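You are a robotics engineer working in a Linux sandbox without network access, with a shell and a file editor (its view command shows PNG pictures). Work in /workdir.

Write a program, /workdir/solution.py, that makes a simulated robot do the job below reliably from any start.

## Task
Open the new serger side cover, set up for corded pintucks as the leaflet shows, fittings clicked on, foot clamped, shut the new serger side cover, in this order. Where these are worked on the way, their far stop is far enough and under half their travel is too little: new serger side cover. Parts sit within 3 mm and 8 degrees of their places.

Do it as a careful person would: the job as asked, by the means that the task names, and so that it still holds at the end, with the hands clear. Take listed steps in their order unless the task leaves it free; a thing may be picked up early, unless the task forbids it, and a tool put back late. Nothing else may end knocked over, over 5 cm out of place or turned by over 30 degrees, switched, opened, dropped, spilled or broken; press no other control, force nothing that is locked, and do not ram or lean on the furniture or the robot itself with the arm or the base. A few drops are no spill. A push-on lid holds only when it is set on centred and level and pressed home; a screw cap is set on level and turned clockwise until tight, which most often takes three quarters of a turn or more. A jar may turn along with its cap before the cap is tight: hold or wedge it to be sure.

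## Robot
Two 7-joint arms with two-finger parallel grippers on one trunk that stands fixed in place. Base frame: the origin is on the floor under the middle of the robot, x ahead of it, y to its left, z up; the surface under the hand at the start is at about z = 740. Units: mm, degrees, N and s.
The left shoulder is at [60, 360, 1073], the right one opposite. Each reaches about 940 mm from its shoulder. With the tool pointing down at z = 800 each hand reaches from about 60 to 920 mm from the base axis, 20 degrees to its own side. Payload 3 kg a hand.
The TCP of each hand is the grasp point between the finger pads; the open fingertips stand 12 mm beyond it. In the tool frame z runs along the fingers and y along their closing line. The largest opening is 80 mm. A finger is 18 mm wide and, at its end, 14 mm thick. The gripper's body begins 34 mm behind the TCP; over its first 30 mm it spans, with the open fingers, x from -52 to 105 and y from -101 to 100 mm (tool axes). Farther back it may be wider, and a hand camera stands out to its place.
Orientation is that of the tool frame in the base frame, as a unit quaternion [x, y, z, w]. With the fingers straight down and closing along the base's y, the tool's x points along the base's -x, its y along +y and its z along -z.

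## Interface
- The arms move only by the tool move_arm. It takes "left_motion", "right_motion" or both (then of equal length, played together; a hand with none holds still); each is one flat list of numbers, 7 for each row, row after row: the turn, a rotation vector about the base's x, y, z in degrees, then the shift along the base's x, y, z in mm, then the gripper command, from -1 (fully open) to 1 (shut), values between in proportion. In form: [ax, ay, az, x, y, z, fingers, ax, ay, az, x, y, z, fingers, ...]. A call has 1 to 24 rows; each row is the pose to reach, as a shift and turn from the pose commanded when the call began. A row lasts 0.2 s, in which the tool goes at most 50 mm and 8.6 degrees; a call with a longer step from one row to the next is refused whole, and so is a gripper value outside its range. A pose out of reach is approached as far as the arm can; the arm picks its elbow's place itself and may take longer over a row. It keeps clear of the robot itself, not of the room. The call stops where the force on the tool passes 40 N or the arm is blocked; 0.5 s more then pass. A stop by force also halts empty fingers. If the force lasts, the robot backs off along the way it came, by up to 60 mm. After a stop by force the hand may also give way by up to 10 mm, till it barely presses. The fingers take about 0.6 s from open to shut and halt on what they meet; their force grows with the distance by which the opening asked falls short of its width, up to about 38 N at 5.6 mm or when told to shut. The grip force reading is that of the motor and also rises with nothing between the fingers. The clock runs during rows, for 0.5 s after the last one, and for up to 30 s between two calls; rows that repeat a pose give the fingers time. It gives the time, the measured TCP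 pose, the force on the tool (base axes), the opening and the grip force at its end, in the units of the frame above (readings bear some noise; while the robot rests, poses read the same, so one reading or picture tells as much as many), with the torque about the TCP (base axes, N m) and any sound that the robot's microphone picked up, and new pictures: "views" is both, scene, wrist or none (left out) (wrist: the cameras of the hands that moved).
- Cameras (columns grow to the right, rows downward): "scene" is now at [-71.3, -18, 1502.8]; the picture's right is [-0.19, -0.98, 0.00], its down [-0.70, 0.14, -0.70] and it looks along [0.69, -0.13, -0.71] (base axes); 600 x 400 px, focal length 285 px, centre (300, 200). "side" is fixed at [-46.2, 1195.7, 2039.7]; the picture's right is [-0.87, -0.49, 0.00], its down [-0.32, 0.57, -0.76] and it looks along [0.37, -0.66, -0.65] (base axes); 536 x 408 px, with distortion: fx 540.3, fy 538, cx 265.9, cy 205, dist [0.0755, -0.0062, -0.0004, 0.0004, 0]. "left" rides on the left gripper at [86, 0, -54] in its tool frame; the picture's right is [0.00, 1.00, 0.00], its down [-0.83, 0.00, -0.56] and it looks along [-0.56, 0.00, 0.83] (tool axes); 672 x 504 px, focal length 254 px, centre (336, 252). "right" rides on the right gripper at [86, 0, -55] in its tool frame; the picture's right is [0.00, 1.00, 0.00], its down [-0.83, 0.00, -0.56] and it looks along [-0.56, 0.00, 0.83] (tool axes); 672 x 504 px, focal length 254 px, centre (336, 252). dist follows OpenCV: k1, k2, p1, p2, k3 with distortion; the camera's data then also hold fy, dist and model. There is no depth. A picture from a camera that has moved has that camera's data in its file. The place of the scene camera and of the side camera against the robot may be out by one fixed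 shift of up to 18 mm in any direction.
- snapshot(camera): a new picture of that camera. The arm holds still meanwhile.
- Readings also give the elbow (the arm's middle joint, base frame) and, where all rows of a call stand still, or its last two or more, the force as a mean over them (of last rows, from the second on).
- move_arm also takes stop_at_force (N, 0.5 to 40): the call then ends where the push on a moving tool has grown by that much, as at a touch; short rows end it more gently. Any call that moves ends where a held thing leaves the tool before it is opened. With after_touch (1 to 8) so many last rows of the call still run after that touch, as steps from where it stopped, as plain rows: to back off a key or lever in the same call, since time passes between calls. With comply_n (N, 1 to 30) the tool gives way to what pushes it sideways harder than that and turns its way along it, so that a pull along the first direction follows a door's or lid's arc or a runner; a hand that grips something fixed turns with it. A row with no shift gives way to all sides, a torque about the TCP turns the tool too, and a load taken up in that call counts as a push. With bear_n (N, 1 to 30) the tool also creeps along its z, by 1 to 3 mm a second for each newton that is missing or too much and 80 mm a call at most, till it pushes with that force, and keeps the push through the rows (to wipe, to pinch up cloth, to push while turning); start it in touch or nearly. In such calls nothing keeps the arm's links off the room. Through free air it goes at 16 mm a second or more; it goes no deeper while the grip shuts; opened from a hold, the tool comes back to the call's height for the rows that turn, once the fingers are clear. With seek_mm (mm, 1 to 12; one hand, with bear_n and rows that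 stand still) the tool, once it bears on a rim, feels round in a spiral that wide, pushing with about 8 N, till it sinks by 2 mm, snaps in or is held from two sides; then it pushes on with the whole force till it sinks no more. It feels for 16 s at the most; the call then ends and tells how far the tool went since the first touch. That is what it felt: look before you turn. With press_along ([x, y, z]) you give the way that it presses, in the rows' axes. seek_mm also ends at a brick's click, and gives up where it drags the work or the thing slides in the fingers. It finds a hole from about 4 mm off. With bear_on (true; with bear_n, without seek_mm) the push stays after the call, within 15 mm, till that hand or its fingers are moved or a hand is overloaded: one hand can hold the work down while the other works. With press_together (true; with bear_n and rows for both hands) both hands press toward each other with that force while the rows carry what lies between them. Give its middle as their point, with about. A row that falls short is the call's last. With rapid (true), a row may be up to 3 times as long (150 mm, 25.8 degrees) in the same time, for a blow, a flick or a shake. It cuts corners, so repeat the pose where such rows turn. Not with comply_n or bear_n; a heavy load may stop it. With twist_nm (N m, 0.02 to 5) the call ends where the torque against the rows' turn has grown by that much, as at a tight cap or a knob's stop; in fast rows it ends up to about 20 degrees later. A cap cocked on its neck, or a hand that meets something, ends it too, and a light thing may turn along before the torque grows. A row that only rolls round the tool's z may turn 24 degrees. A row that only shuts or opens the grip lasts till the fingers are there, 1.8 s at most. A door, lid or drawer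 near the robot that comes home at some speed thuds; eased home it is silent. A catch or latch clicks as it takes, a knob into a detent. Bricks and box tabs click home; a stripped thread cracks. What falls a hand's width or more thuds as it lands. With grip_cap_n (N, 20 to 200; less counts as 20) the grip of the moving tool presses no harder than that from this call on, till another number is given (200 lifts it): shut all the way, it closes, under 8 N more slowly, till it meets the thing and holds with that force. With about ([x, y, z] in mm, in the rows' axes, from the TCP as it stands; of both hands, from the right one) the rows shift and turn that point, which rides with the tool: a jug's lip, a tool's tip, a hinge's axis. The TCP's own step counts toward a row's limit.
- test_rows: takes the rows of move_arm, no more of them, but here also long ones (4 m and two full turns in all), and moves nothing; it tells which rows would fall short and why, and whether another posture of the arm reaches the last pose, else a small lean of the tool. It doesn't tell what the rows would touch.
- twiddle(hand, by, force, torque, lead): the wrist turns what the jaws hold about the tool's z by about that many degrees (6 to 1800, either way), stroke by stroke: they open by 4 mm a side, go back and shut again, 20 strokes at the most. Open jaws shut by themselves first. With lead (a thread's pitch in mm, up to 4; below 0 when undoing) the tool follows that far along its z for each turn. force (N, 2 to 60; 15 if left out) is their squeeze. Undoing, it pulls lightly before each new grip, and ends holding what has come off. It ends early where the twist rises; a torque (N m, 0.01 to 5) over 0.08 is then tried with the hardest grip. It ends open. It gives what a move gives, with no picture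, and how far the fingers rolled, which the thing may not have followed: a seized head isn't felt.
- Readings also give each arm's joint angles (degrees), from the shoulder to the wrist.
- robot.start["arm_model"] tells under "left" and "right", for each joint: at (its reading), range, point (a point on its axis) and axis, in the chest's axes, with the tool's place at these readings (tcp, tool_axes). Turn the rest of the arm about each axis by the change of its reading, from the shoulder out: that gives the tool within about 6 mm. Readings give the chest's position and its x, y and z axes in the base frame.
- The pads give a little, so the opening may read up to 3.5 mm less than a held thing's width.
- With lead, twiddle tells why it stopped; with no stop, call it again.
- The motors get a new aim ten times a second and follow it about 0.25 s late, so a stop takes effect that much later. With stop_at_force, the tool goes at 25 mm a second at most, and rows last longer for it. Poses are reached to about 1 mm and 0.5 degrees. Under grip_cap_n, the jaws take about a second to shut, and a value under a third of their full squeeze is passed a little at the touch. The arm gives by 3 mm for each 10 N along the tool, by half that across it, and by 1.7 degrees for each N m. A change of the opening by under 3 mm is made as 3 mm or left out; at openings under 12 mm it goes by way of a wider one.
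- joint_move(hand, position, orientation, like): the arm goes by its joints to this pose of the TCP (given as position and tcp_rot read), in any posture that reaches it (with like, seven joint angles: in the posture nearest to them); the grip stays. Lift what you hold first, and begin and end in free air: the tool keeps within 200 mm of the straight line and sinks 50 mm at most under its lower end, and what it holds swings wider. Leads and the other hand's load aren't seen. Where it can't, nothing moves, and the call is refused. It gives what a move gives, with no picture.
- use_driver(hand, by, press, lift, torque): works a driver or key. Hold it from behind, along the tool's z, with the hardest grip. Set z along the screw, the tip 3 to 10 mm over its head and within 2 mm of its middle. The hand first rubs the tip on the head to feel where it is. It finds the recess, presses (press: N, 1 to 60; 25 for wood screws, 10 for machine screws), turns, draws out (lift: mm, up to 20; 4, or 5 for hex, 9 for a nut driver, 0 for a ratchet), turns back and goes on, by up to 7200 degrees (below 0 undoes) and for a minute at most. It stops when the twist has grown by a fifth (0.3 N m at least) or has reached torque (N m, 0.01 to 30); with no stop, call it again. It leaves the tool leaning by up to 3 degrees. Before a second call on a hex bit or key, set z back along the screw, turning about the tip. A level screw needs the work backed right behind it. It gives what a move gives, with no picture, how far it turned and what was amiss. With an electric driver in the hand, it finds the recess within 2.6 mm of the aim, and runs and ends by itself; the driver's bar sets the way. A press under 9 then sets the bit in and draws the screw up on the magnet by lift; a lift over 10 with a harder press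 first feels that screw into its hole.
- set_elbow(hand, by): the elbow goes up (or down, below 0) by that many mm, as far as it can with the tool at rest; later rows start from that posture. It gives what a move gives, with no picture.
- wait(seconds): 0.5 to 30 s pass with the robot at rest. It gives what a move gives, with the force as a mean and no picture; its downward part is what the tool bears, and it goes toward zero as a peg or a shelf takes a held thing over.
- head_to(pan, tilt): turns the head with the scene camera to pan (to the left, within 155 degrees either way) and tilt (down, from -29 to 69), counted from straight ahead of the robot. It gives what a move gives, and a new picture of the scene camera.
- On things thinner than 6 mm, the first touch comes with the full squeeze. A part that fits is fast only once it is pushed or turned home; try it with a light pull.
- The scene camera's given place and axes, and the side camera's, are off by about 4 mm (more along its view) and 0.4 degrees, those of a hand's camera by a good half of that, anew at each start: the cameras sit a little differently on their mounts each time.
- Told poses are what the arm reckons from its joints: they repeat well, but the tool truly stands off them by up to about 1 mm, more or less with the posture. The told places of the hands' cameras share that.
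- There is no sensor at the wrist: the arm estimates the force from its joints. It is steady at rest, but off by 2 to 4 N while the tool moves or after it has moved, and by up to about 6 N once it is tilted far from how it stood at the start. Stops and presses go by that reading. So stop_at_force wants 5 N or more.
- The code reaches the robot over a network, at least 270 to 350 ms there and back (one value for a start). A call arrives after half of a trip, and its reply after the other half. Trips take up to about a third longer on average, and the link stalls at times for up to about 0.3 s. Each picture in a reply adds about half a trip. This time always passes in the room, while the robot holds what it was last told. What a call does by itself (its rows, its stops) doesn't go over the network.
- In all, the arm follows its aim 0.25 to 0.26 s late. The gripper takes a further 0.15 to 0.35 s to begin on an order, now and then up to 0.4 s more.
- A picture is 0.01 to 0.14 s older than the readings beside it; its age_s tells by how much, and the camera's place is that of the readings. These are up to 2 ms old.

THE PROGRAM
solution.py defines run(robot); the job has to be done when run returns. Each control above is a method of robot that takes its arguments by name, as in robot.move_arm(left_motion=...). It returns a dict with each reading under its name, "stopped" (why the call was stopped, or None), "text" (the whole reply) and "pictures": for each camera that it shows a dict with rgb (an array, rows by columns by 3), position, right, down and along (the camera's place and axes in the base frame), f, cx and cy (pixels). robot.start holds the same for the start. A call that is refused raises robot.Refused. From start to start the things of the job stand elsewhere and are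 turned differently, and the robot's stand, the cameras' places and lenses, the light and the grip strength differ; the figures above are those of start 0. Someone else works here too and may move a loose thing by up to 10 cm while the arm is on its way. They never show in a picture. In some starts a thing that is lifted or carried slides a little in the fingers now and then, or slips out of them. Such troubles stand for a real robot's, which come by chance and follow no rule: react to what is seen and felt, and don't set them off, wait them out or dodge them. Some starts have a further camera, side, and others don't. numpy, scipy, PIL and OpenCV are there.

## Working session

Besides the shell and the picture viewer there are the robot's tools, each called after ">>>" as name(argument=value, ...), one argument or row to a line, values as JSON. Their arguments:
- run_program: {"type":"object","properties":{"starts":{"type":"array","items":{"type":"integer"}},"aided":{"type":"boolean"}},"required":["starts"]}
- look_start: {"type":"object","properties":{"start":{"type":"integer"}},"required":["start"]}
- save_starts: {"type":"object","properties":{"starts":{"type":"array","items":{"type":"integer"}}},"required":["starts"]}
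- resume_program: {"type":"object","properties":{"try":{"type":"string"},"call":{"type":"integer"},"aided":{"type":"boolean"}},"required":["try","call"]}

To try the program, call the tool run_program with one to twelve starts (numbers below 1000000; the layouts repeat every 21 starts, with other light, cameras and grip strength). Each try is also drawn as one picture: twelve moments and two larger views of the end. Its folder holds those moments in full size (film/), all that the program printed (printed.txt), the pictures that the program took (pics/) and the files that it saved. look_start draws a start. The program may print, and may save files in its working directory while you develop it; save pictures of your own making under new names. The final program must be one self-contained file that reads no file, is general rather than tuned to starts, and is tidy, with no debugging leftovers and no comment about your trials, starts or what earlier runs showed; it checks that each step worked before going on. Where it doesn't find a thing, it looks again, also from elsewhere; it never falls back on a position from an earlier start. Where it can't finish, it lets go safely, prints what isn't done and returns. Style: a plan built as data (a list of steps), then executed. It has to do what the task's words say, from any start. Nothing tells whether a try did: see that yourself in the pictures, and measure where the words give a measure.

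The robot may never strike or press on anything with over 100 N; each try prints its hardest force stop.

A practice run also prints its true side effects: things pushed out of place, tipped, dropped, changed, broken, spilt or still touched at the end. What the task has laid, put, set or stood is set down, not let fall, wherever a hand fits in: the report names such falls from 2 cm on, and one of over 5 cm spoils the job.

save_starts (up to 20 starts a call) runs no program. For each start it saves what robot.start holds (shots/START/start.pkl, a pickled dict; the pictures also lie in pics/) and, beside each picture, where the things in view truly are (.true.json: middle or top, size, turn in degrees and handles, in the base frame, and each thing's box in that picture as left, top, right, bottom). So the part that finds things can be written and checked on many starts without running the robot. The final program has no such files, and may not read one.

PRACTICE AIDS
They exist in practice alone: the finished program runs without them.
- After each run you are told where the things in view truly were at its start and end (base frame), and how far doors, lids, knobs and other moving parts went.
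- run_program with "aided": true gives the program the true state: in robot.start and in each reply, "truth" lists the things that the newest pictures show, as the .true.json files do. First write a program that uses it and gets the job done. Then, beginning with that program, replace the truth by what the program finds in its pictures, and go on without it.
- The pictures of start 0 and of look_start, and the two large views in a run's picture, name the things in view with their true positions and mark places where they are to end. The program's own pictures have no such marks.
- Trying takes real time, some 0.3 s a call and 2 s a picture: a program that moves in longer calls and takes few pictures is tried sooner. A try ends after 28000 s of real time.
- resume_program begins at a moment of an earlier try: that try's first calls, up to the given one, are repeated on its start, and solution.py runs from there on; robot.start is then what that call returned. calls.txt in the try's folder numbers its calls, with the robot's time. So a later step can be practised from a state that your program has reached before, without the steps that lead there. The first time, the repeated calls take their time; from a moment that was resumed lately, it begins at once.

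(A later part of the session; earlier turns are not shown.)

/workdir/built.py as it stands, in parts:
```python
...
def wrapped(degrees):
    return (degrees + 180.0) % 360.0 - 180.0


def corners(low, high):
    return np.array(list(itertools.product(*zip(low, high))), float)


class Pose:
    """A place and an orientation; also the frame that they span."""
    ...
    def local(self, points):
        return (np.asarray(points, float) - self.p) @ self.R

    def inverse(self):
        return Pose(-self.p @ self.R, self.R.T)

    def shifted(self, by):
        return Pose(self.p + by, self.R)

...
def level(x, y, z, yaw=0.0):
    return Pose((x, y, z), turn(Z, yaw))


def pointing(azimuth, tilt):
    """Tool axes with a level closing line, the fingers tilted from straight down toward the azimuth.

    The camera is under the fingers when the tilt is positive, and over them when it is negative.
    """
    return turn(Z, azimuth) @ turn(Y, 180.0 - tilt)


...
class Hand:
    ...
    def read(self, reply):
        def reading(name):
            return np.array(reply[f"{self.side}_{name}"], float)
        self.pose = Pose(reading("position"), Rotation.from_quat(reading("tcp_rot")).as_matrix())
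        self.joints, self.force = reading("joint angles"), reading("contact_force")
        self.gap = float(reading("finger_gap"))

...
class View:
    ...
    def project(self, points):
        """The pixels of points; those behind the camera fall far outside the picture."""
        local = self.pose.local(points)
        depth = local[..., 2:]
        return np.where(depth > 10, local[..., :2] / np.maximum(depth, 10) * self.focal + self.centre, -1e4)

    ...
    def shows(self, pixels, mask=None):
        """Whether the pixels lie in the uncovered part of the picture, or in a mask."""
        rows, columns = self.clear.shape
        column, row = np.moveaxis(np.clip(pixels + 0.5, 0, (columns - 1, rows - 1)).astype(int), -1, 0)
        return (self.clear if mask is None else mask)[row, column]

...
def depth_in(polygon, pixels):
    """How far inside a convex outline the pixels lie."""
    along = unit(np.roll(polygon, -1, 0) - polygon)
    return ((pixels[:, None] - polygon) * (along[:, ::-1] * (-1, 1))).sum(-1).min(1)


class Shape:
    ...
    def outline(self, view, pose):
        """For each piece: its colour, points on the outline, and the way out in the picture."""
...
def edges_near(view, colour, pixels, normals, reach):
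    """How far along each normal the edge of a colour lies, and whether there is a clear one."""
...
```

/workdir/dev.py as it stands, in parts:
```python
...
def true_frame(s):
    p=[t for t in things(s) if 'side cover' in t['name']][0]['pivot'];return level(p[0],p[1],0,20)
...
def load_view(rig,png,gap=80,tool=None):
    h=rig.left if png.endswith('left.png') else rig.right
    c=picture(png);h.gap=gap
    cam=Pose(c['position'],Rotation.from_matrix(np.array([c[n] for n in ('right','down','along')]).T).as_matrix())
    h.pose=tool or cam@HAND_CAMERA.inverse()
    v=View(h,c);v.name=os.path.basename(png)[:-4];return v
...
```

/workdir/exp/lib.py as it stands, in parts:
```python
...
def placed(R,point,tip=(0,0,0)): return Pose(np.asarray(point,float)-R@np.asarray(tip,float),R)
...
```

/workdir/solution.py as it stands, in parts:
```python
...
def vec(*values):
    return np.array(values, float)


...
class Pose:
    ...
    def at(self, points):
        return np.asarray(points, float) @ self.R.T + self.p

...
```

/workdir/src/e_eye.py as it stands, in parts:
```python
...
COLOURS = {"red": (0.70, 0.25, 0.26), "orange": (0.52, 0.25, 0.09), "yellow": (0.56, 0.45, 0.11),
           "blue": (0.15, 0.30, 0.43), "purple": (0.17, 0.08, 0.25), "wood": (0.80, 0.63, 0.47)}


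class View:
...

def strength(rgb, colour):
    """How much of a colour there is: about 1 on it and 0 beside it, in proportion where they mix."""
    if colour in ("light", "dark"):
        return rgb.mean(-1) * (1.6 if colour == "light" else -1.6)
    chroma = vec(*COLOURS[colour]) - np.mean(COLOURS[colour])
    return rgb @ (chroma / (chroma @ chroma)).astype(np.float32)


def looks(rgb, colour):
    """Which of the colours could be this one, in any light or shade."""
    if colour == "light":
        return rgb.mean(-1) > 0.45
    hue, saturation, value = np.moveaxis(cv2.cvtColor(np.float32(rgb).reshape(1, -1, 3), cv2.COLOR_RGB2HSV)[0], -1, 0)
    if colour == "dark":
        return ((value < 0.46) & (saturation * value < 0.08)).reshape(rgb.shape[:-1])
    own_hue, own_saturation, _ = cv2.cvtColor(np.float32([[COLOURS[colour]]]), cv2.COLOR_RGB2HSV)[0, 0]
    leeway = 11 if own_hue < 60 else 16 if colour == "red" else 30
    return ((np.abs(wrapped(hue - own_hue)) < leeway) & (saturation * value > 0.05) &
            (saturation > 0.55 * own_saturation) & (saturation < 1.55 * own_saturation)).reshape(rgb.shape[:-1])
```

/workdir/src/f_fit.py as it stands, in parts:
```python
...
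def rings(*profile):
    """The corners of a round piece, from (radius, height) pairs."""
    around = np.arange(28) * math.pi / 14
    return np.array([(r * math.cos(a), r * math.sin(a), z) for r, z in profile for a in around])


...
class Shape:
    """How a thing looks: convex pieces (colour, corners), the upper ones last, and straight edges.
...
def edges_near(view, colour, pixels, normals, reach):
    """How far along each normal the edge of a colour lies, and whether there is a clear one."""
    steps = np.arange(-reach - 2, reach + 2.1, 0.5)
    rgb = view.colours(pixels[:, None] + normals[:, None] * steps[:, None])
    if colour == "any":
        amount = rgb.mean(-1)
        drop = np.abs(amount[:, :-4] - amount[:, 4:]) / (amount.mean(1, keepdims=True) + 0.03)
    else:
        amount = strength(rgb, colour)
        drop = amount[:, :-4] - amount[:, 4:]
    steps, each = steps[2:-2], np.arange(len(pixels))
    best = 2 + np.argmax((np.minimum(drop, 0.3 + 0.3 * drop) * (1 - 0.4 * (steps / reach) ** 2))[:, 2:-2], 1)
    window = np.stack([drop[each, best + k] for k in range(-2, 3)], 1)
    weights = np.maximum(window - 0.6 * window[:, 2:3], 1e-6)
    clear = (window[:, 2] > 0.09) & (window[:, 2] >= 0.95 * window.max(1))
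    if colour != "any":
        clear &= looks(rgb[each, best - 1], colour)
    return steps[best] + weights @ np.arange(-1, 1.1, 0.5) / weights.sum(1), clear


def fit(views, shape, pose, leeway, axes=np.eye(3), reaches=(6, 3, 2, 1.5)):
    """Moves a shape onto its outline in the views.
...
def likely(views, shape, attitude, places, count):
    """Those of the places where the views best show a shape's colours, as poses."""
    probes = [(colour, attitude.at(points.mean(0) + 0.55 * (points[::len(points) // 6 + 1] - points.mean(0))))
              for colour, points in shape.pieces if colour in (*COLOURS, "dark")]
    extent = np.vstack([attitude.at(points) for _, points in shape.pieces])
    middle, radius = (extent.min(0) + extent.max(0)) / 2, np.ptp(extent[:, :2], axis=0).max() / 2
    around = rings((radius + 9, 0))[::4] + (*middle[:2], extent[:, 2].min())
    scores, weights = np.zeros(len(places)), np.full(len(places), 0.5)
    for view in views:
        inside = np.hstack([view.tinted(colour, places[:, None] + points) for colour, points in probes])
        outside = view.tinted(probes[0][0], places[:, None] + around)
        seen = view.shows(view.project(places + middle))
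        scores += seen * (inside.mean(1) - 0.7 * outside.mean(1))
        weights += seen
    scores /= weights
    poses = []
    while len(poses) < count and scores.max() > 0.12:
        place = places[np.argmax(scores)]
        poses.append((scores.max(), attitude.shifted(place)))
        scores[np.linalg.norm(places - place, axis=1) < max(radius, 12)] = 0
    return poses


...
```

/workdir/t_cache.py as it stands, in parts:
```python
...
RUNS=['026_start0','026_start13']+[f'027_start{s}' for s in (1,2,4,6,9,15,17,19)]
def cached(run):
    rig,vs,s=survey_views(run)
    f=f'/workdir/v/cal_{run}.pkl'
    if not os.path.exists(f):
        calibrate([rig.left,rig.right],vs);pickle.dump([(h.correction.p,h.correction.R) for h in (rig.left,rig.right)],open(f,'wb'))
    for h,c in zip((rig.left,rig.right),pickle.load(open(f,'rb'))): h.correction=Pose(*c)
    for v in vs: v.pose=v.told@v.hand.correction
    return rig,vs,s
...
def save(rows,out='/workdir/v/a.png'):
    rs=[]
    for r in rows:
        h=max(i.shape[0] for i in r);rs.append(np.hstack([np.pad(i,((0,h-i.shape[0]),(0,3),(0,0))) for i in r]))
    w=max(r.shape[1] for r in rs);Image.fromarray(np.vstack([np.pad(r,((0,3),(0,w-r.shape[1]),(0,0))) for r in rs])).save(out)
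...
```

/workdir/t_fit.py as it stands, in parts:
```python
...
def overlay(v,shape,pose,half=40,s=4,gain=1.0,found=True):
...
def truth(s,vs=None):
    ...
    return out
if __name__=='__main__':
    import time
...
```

View /workdir/v/a.png

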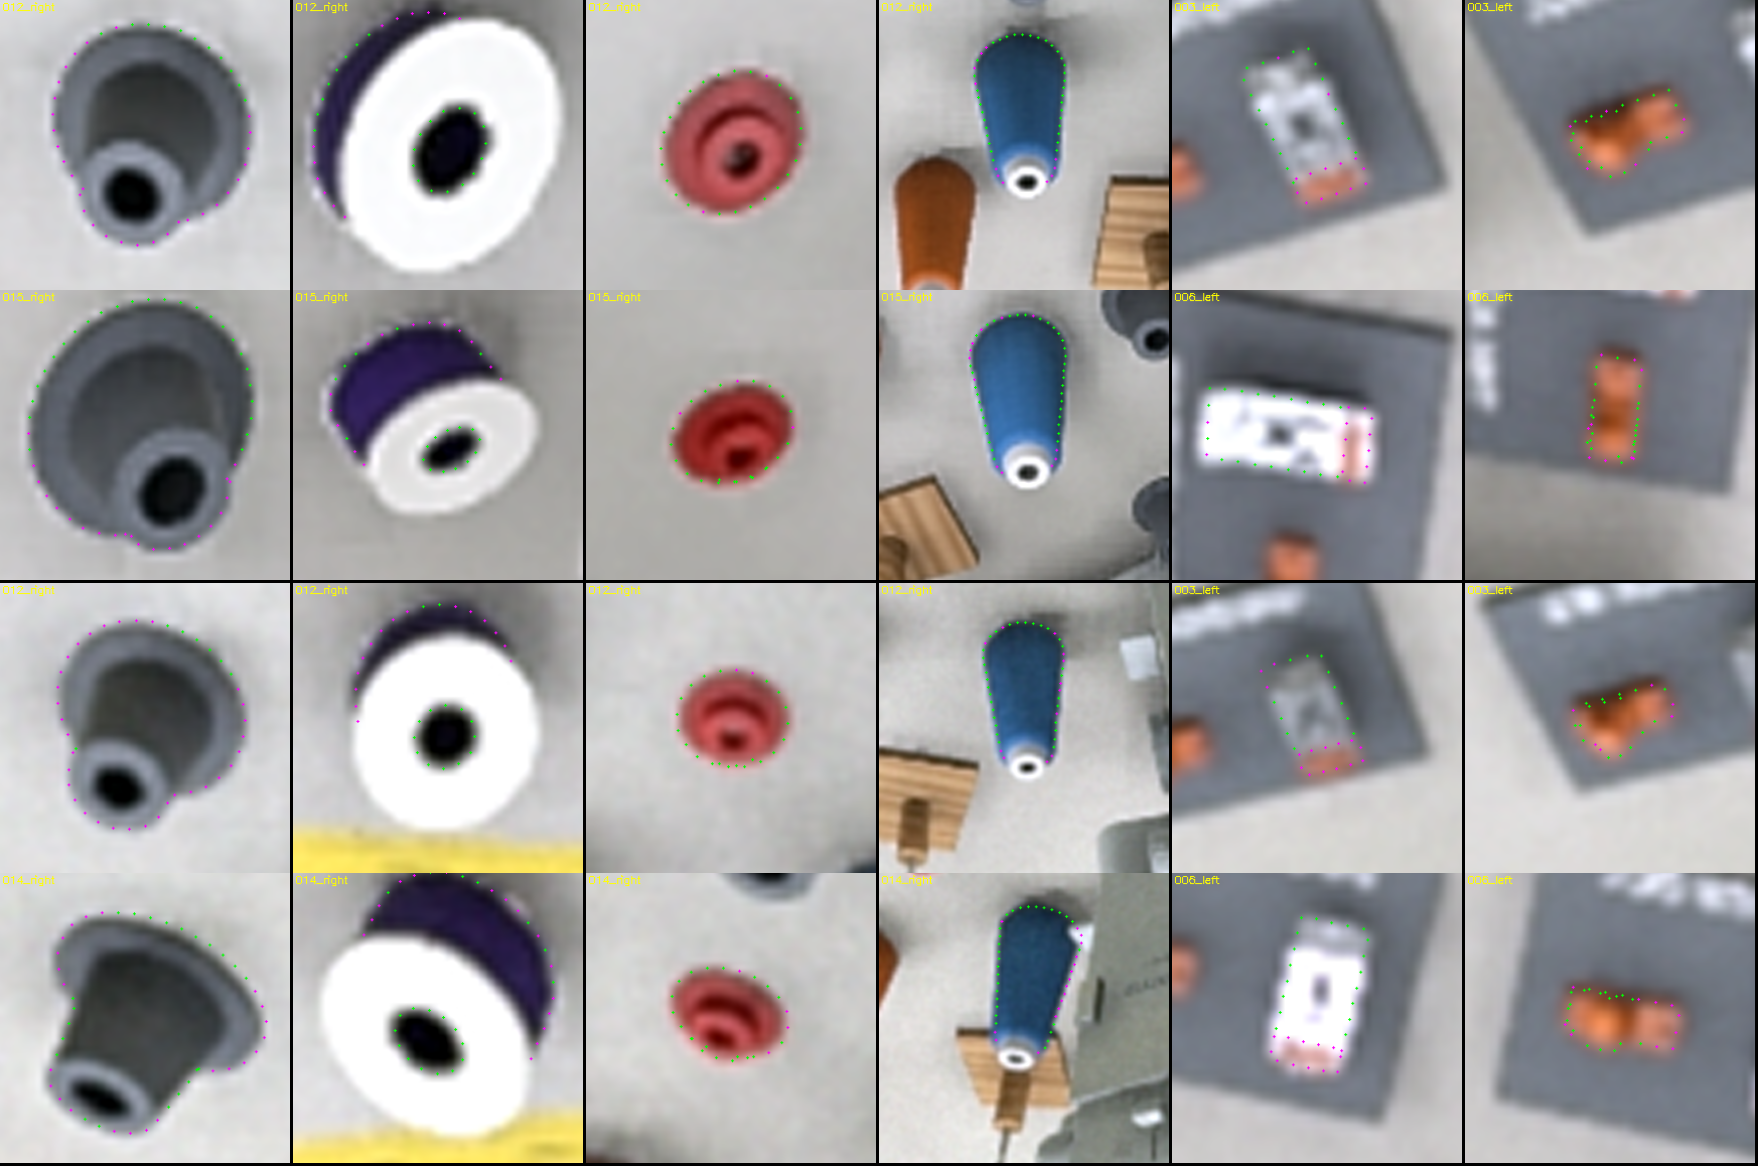

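```bash
cd /workdir && python - <<'E'
s=open('/workdir/src/e_eye.py').read()
i=s.index('def strength(')
s=s[:i]+'''def strength(rgb, colour):
    """How much of a colour there is: about 1 on it and 0 beside it, in proportion where they mix."""
    if colour in DARKEST:
        return rgb.mean(-1) * -1.6
    chroma = vec(*COLOURS[colour]) - np.mean(COLOURS[colour])
    return rgb @ (chroma / (chroma @ chroma))


def looks(rgb, colour, leeway=1.0):
    """Which of the colours could be this one, in any light or shade."""
    hsv = cv2.cvtColor(np.float32(rgb).reshape(1, -1, 3), cv2.COLOR_RGB2HSV).reshape(rgb.shape)
    hue, saturation, value = np.moveaxis(hsv, -1, 0)
    if colour in DARKEST:
        return (value < DARKEST[colour] * leeway) & (saturation * value < 0.08 * leeway)
    own_hue, own_saturation, _ = cv2.cvtColor(np.float32([[COLOURS[colour]]]), cv2.COLOR_RGB2HSV)[0, 0]
    spread = 11 if own_hue < 60 else 16 if colour == "red" else 30
    return ((np.abs(wrapped(hue - own_hue)) < spread * leeway) & (saturation * value > 0.05 / leeway) &
            (saturation > 0.5 * own_saturation / leeway ** 2) & (saturation < 1.55 * own_saturation * leeway))
'''
s=s.replace('''"wood": (0.80, 0.63, 0.47)}
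''','''"wood": (0.80, 0.63, 0.47)}
DARKEST = {"grey": 0.48, "black": 0.22}
''')
open('/workdir/src/e_eye.py','w').write(s)
s=open('/workdir/src/f_fit.py').read()
s=s.replace("looks(rgb[each, best - 1], colour)","looks(rgb[each, best - 1], colour, 1.5)").replace('if colour in (*COLOURS, "dark")]','if colour in (*COLOURS, "grey")]')
open('/workdir/src/f_fit.py','w').write(s)
E
cat > src/g_parts.py <<'E'


# ---------------------------------------------------------------- the parts

SHAPES = {
    "holder": Shape([("grey", rings((25, 0), (25, 3))), ("grey", rings((17, 3), (12.5, 44))), ("black", rings((7, 44)))]),
    "reel": Shape([("purple", rings((19, 3), (19, 33))), ("any", rings((21, 33), (21, 36))), ("black", rings((7, 36)))]),
    "cap": Shape([("red", rings((17, 0), (17, 3))), ("red", rings((10, 3), (10, 12)))]),
    "foot": Shape([("any", np.vstack([corners((-9.5, -10, 0), (9.5, 15, 2.5)), corners((-9.5, -20, 3), (9.5, -20, 5))])),
                   ("orange", corners((-9.5, 15, 0), (9.5, 21, 4)))]),
    "guide": Shape([("orange", corners((-15, -6, 0), (15, 6, 2))), ("orange", corners((-4, -6, 2), (15, 6, 6))),
                    ("orange", rings((5.1, -6), (5.1, 6))[:, (0, 2, 1)] + (4, 0, 10))]),
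    "stand": Shape([("wood", corners((-40, -40, 10), (49, 40, 10))), (None, rings((12, 10), (12, 65)))]),
    **{colour: Shape([(colour, rings((27.5, 10), (16, 100))), (None, rings((12, 100), (12, 112))), ("black", rings((5.5, 112)))])
       for colour in ("orange", "yellow", "blue")}}
E
cat >> t_fit.py <<'E'
E
cat > t_close.py <<'E'
from t_fit import *
rig,vs,s=cached('026_start0')
def lv(f,gap=80): return load_view(rig,'runs/'+f+'.png',gap)
F=true_frame(0)
r=[]
for f,k,p,gap,half in [('007_start0/pics/001_left','foot',level(593,250,760,-81),34,40),('007_start0/pics/001_left','guide',level(605,200,756,-81),34,40),
  ('007_start0/pics/017_left','guide',level(605,200,756,-81),26,40),('007_start0/pics/018_left','guide',level(605,200,756,-81),26,50),('007_start0/pics/021_left','guide',level(605,200,796,-81),9,50),
  ('007_start0/pics/014_left','foot',F@level(-60.8,-70.4,855,-90),28,40),('018_start0/pics/125_left','guide',level(420,315,740,-90),14,50),('018_start0/pics/132_left','guide',None,10,50),
  ('007_start0/pics/006_left','foot',level(593,250,800,-81),18,50),('018_start0/pics/143_left','guide',F@level(-74.2,-66.7,849,-90),16,50)]:
    v=lv(f,gap)
    if p is None: p=v.tool@placed(pointing(0,28),level(420,315,740,-90).at((4,-2.5,6.7)),(9,0,12)).inverse()@level(420,315,740,-90) if 0 else v.tool@(Pose(level(420,315,740,-90).at((4,-2.5,6.7))-pointing(0,28)@vec(9,0,12),pointing(0,28)).inverse()@level(420,315,740,-90))
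    q,sh=fit([v],SHAPES[k],p,(5,5,0,0,0,5));print(f,k,np.round(p.local(q.p),1),round(q.yaw-p.yaw,1),np.round(sh,2))
    r.append(cv2.resize(overlay(v,SHAPES[k],q,half,6,1.2),(360,360)))
save([r[:5],r[5:]])
E
python t_close.py
```

```text
007_start0/pics/001_left foot [-0.6  3.2  0. ] 0.0 [0.64]
007_start0/pics/001_left guide [-0.1  1.3  0. ] -0.7 [0.51]
007_start0/pics/017_left guide [0.  0.9 0. ] 0.3 [0.62]
007_start0/pics/018_left guide [0.4 0.8 0. ] -1.6 [0.54]
007_start0/pics/021_left guide [-0.2  1.4  0. ] 0.7 [0.82]
007_start0/pics/014_left foot [0.2 7.4 0. ] -0.0 [0.43]
018_start0/pics/125_left guide [-0.7  2.2  0. ] -0.4 [0.44]
018_start0/pics/132_left guide [-0.2  2.3 -0. ] -3.1 [0.8]
007_start0/pics/006_left foot [ 0.1 -4.6  0. ] 0.5 [0.22]
018_start0/pics/143_left guide [-0.   2.5  0. ] -4.0 [0.39]
```

View /workdir/v/a.png

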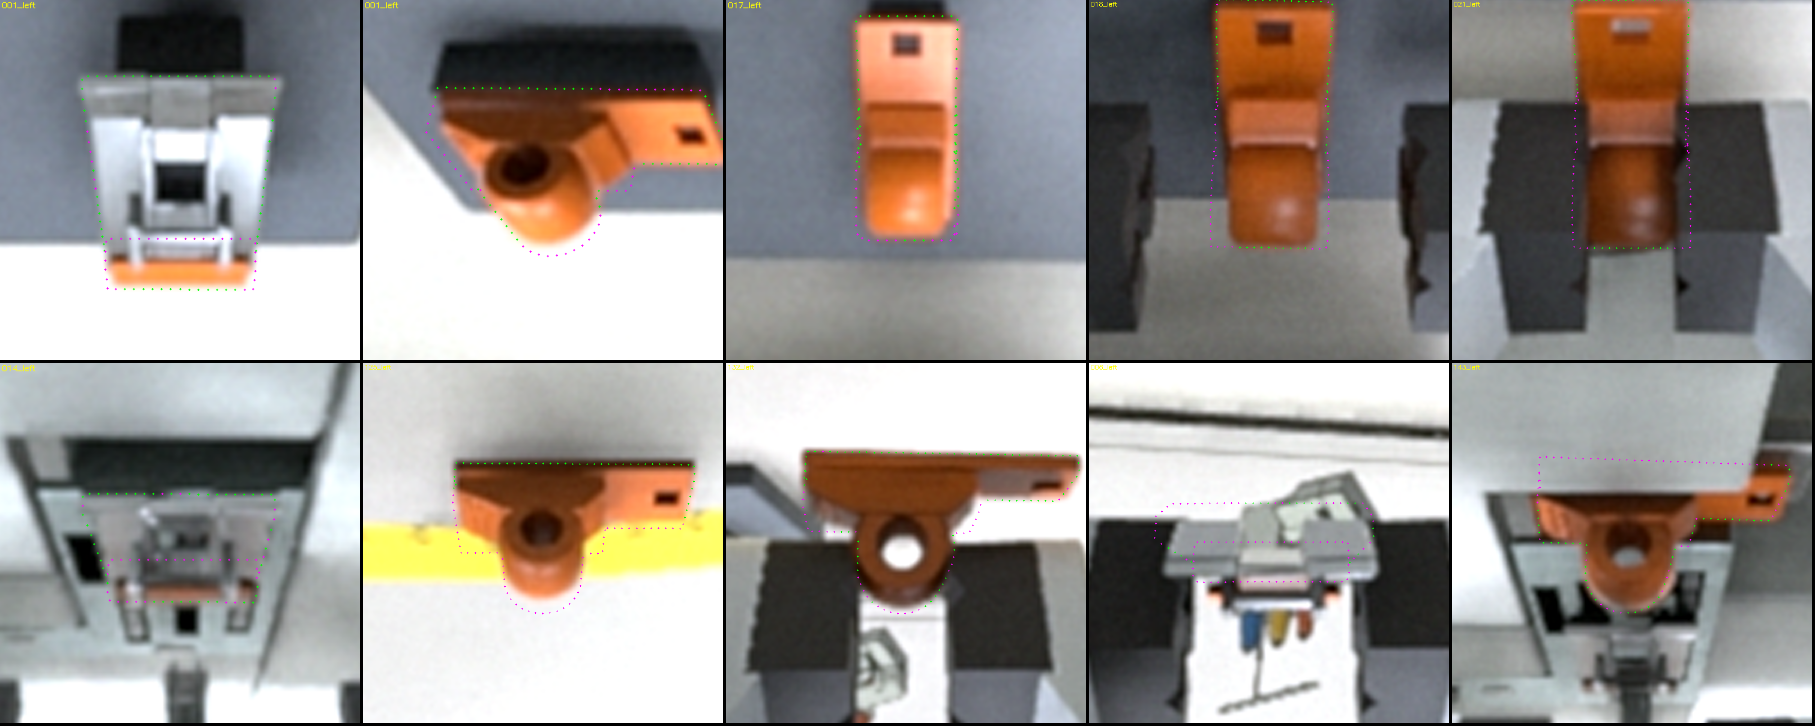

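```bash
cd /workdir && cat > t_shape.py <<'E'
from t_fit import *
from scipy.optimize import least_squares
np.set_printoptions(linewidth=200,suppress=True)
def refine(make,par,data,its=(4,3,2,2,1.5,1.5)):
    par=vec(*par);p0=par.copy()
    for reach in its:
        obs=[];sh=make(par);tot=[0,0]
        for v,pose in data:
            ks=[k for k,(c,_) in enumerate(sh.pieces) if c]
            for k,(c,sp,n) in zip(ks,sh.outline(v,pose)):
                px=v.project(pose.at(sp))
                if not len(px): continue
                m=v.shows(px+2*n)&v.shows(px-2*n)
                if not m.any(): continue
                off,cl=edges_near(v,c,px[m],n[m],reach);tot[0]+=(cl&(abs(off)<1.2)).sum();tot[1]+=m.sum()
                if cl.any(): obs.append((v,pose,k,(px[m]+n[m]*off[:,None])[cl]))
        def res(p):
            sh=make(p);out=[(p-p0)*0.3]
            for v,pose,k,q in obs:
                px=v.project(pose.at(sh.pieces[k][1]));H=px[cv2.convexHull(np.float32(px),returnPoints=False)[:,0]]
                out.append(depth_in(H,q))
            return np.concatenate(out)
        par=least_squares(res,par,loss='cauchy',f_scale=reach/4,diff_step=1e-3,max_nfev=15).x
    print(np.round(par,1),round(tot[0]/tot[1],2));return par
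def guide(p):
    return Shape([("orange", corners((p[0], -p[2], 0), (p[1], p[2], p[3]))), ("orange", np.vstack([corners((p[4], -p[5], p[3]), (p[6], p[5], p[3])),corners((p[7], -p[5], p[8]), (p[9], p[5], p[8]))])),
        ("orange", rings((p[10], -p[11]), (p[10], p[11]))[:, (0, 2, 1)] + (p[12], 0, p[13]))])
def foot(p):
    return Shape([("any", np.vstack([corners((-p[0], p[1], 0), (p[0], p[2], p[3])), corners((-p[0], p[4], p[5]), (p[0], p[4], p[5]+1.5))])),("orange", corners((-p[6], p[7], p[8]), (p[6], p[9], p[10])))])
if __name__=='__main__':
    rig,vs,s=cached('026_start0')
    fs=[f for r in (3,4,5,6) for f in sorted(glob.glob(f'runs/00{r}_start0/pics/*_left.png'))]+['runs/007_start0/pics/001_left.png']
    V=[load_view(rig,f) for f in fs]
    G=level(605,200,756,-81);P=level(593,250,760,-81)
    V=[v for v in V if np.linalg.norm(v.pose.p-G.p)<330 and v.shows(v.project(G.p))]
    for v in V: v.pose=Pose(v.pose.p-vec(1.1,0.5,0.4),v.pose.R)
    print([(v.name,np.round(G.local(v.pose.p)).tolist()) for v in V])
    g2=[load_view(rig,f'runs/007_start0/pics/{n}_left.png',26) for n in('017','018')]+[load_view(rig,'runs/018_start0/pics/125_left.png',14)]
    for v in g2: v.pose=Pose(v.pose.p-vec(1.1,0.5,0.4),v.pose.R)
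    dg=[(v,G) for v in V+g2[:2]]+[(g2[2],level(420,315,740,-90))];df=[(v,P) for v in V]
    for run in RUNS:
        rig,vs,s=cached(run);T=dict(truth(s))
        q,_=fit(vs,SHAPES['guide'],T['guide'],(3,3,0,0,0,0));d=q.p-T['guide'].p
        dg+=[(v,q) for v in vs[:5]];df+=[(v,T['foot'].shifted(d)) for v in vs[:5]]
    a=refine(guide,(-15,15,5.5,2,-5,5,15,-1,7,10,5.1,5,4,10),dg);b=refine(foot,(9.5,-10,15,2.5,-20,4,8.5,16,2,21,5),df)
    r=[cv2.resize(overlay(v,guide(a),p,int(5500/np.linalg.norm(v.pose.p-p.p)),6),(255,255)) for v,p in dg[:len(V)+3][-7:]]
    r2=[cv2.resize(overlay(v,foot(b),p,int(7000/np.linalg.norm(v.pose.p-p.p)),6),(255,255)) for v,p in df[:len(V)][-7:]]
    save([r,r2])
E
time python t_shape.py
```

```text
[('004_left', [-65.0, -181.0, 185.0]), ('016_left', [-33.0, -38.0, 164.0]), ('017_left', [-43.0, -98.0, 96.0]), ('019_left', [-132.0, -3.0, 96.0]), ('028_left', [-115.0, -74.0, 198.0]), ('029_left', [-34.0, -44.0, 199.0]), ('031_left', [-179.0, -18.0, 199.0]), ('034_left', [-47.0, -88.0, 98.0]), ('035_left', [-47.0, -103.0, 40.0]), ('036_left', [-139.0, -36.0, 66.0]), ('038_left', [41.0, -51.0, 66.0]), ('055_left', [130.0, -263.0, 90.0]), ('046_left', [-22.0, -165.0, 192.0]), ('001_left', [-52.0, -111.0, 81.0])]
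[-15.   14.8   6.    1.9  -4.9   5.7  15.5  -1.    5.3   8.1   4.8   4.3   3.9  10.3] 0.74
[  9.3  -4.9  16.    2.4 -20.8   5.1   8.5  14.2   4.8  20.1   4.9] 0.71
real	0m15.965s
user	0m22.423s
sys	0m0.335s
```

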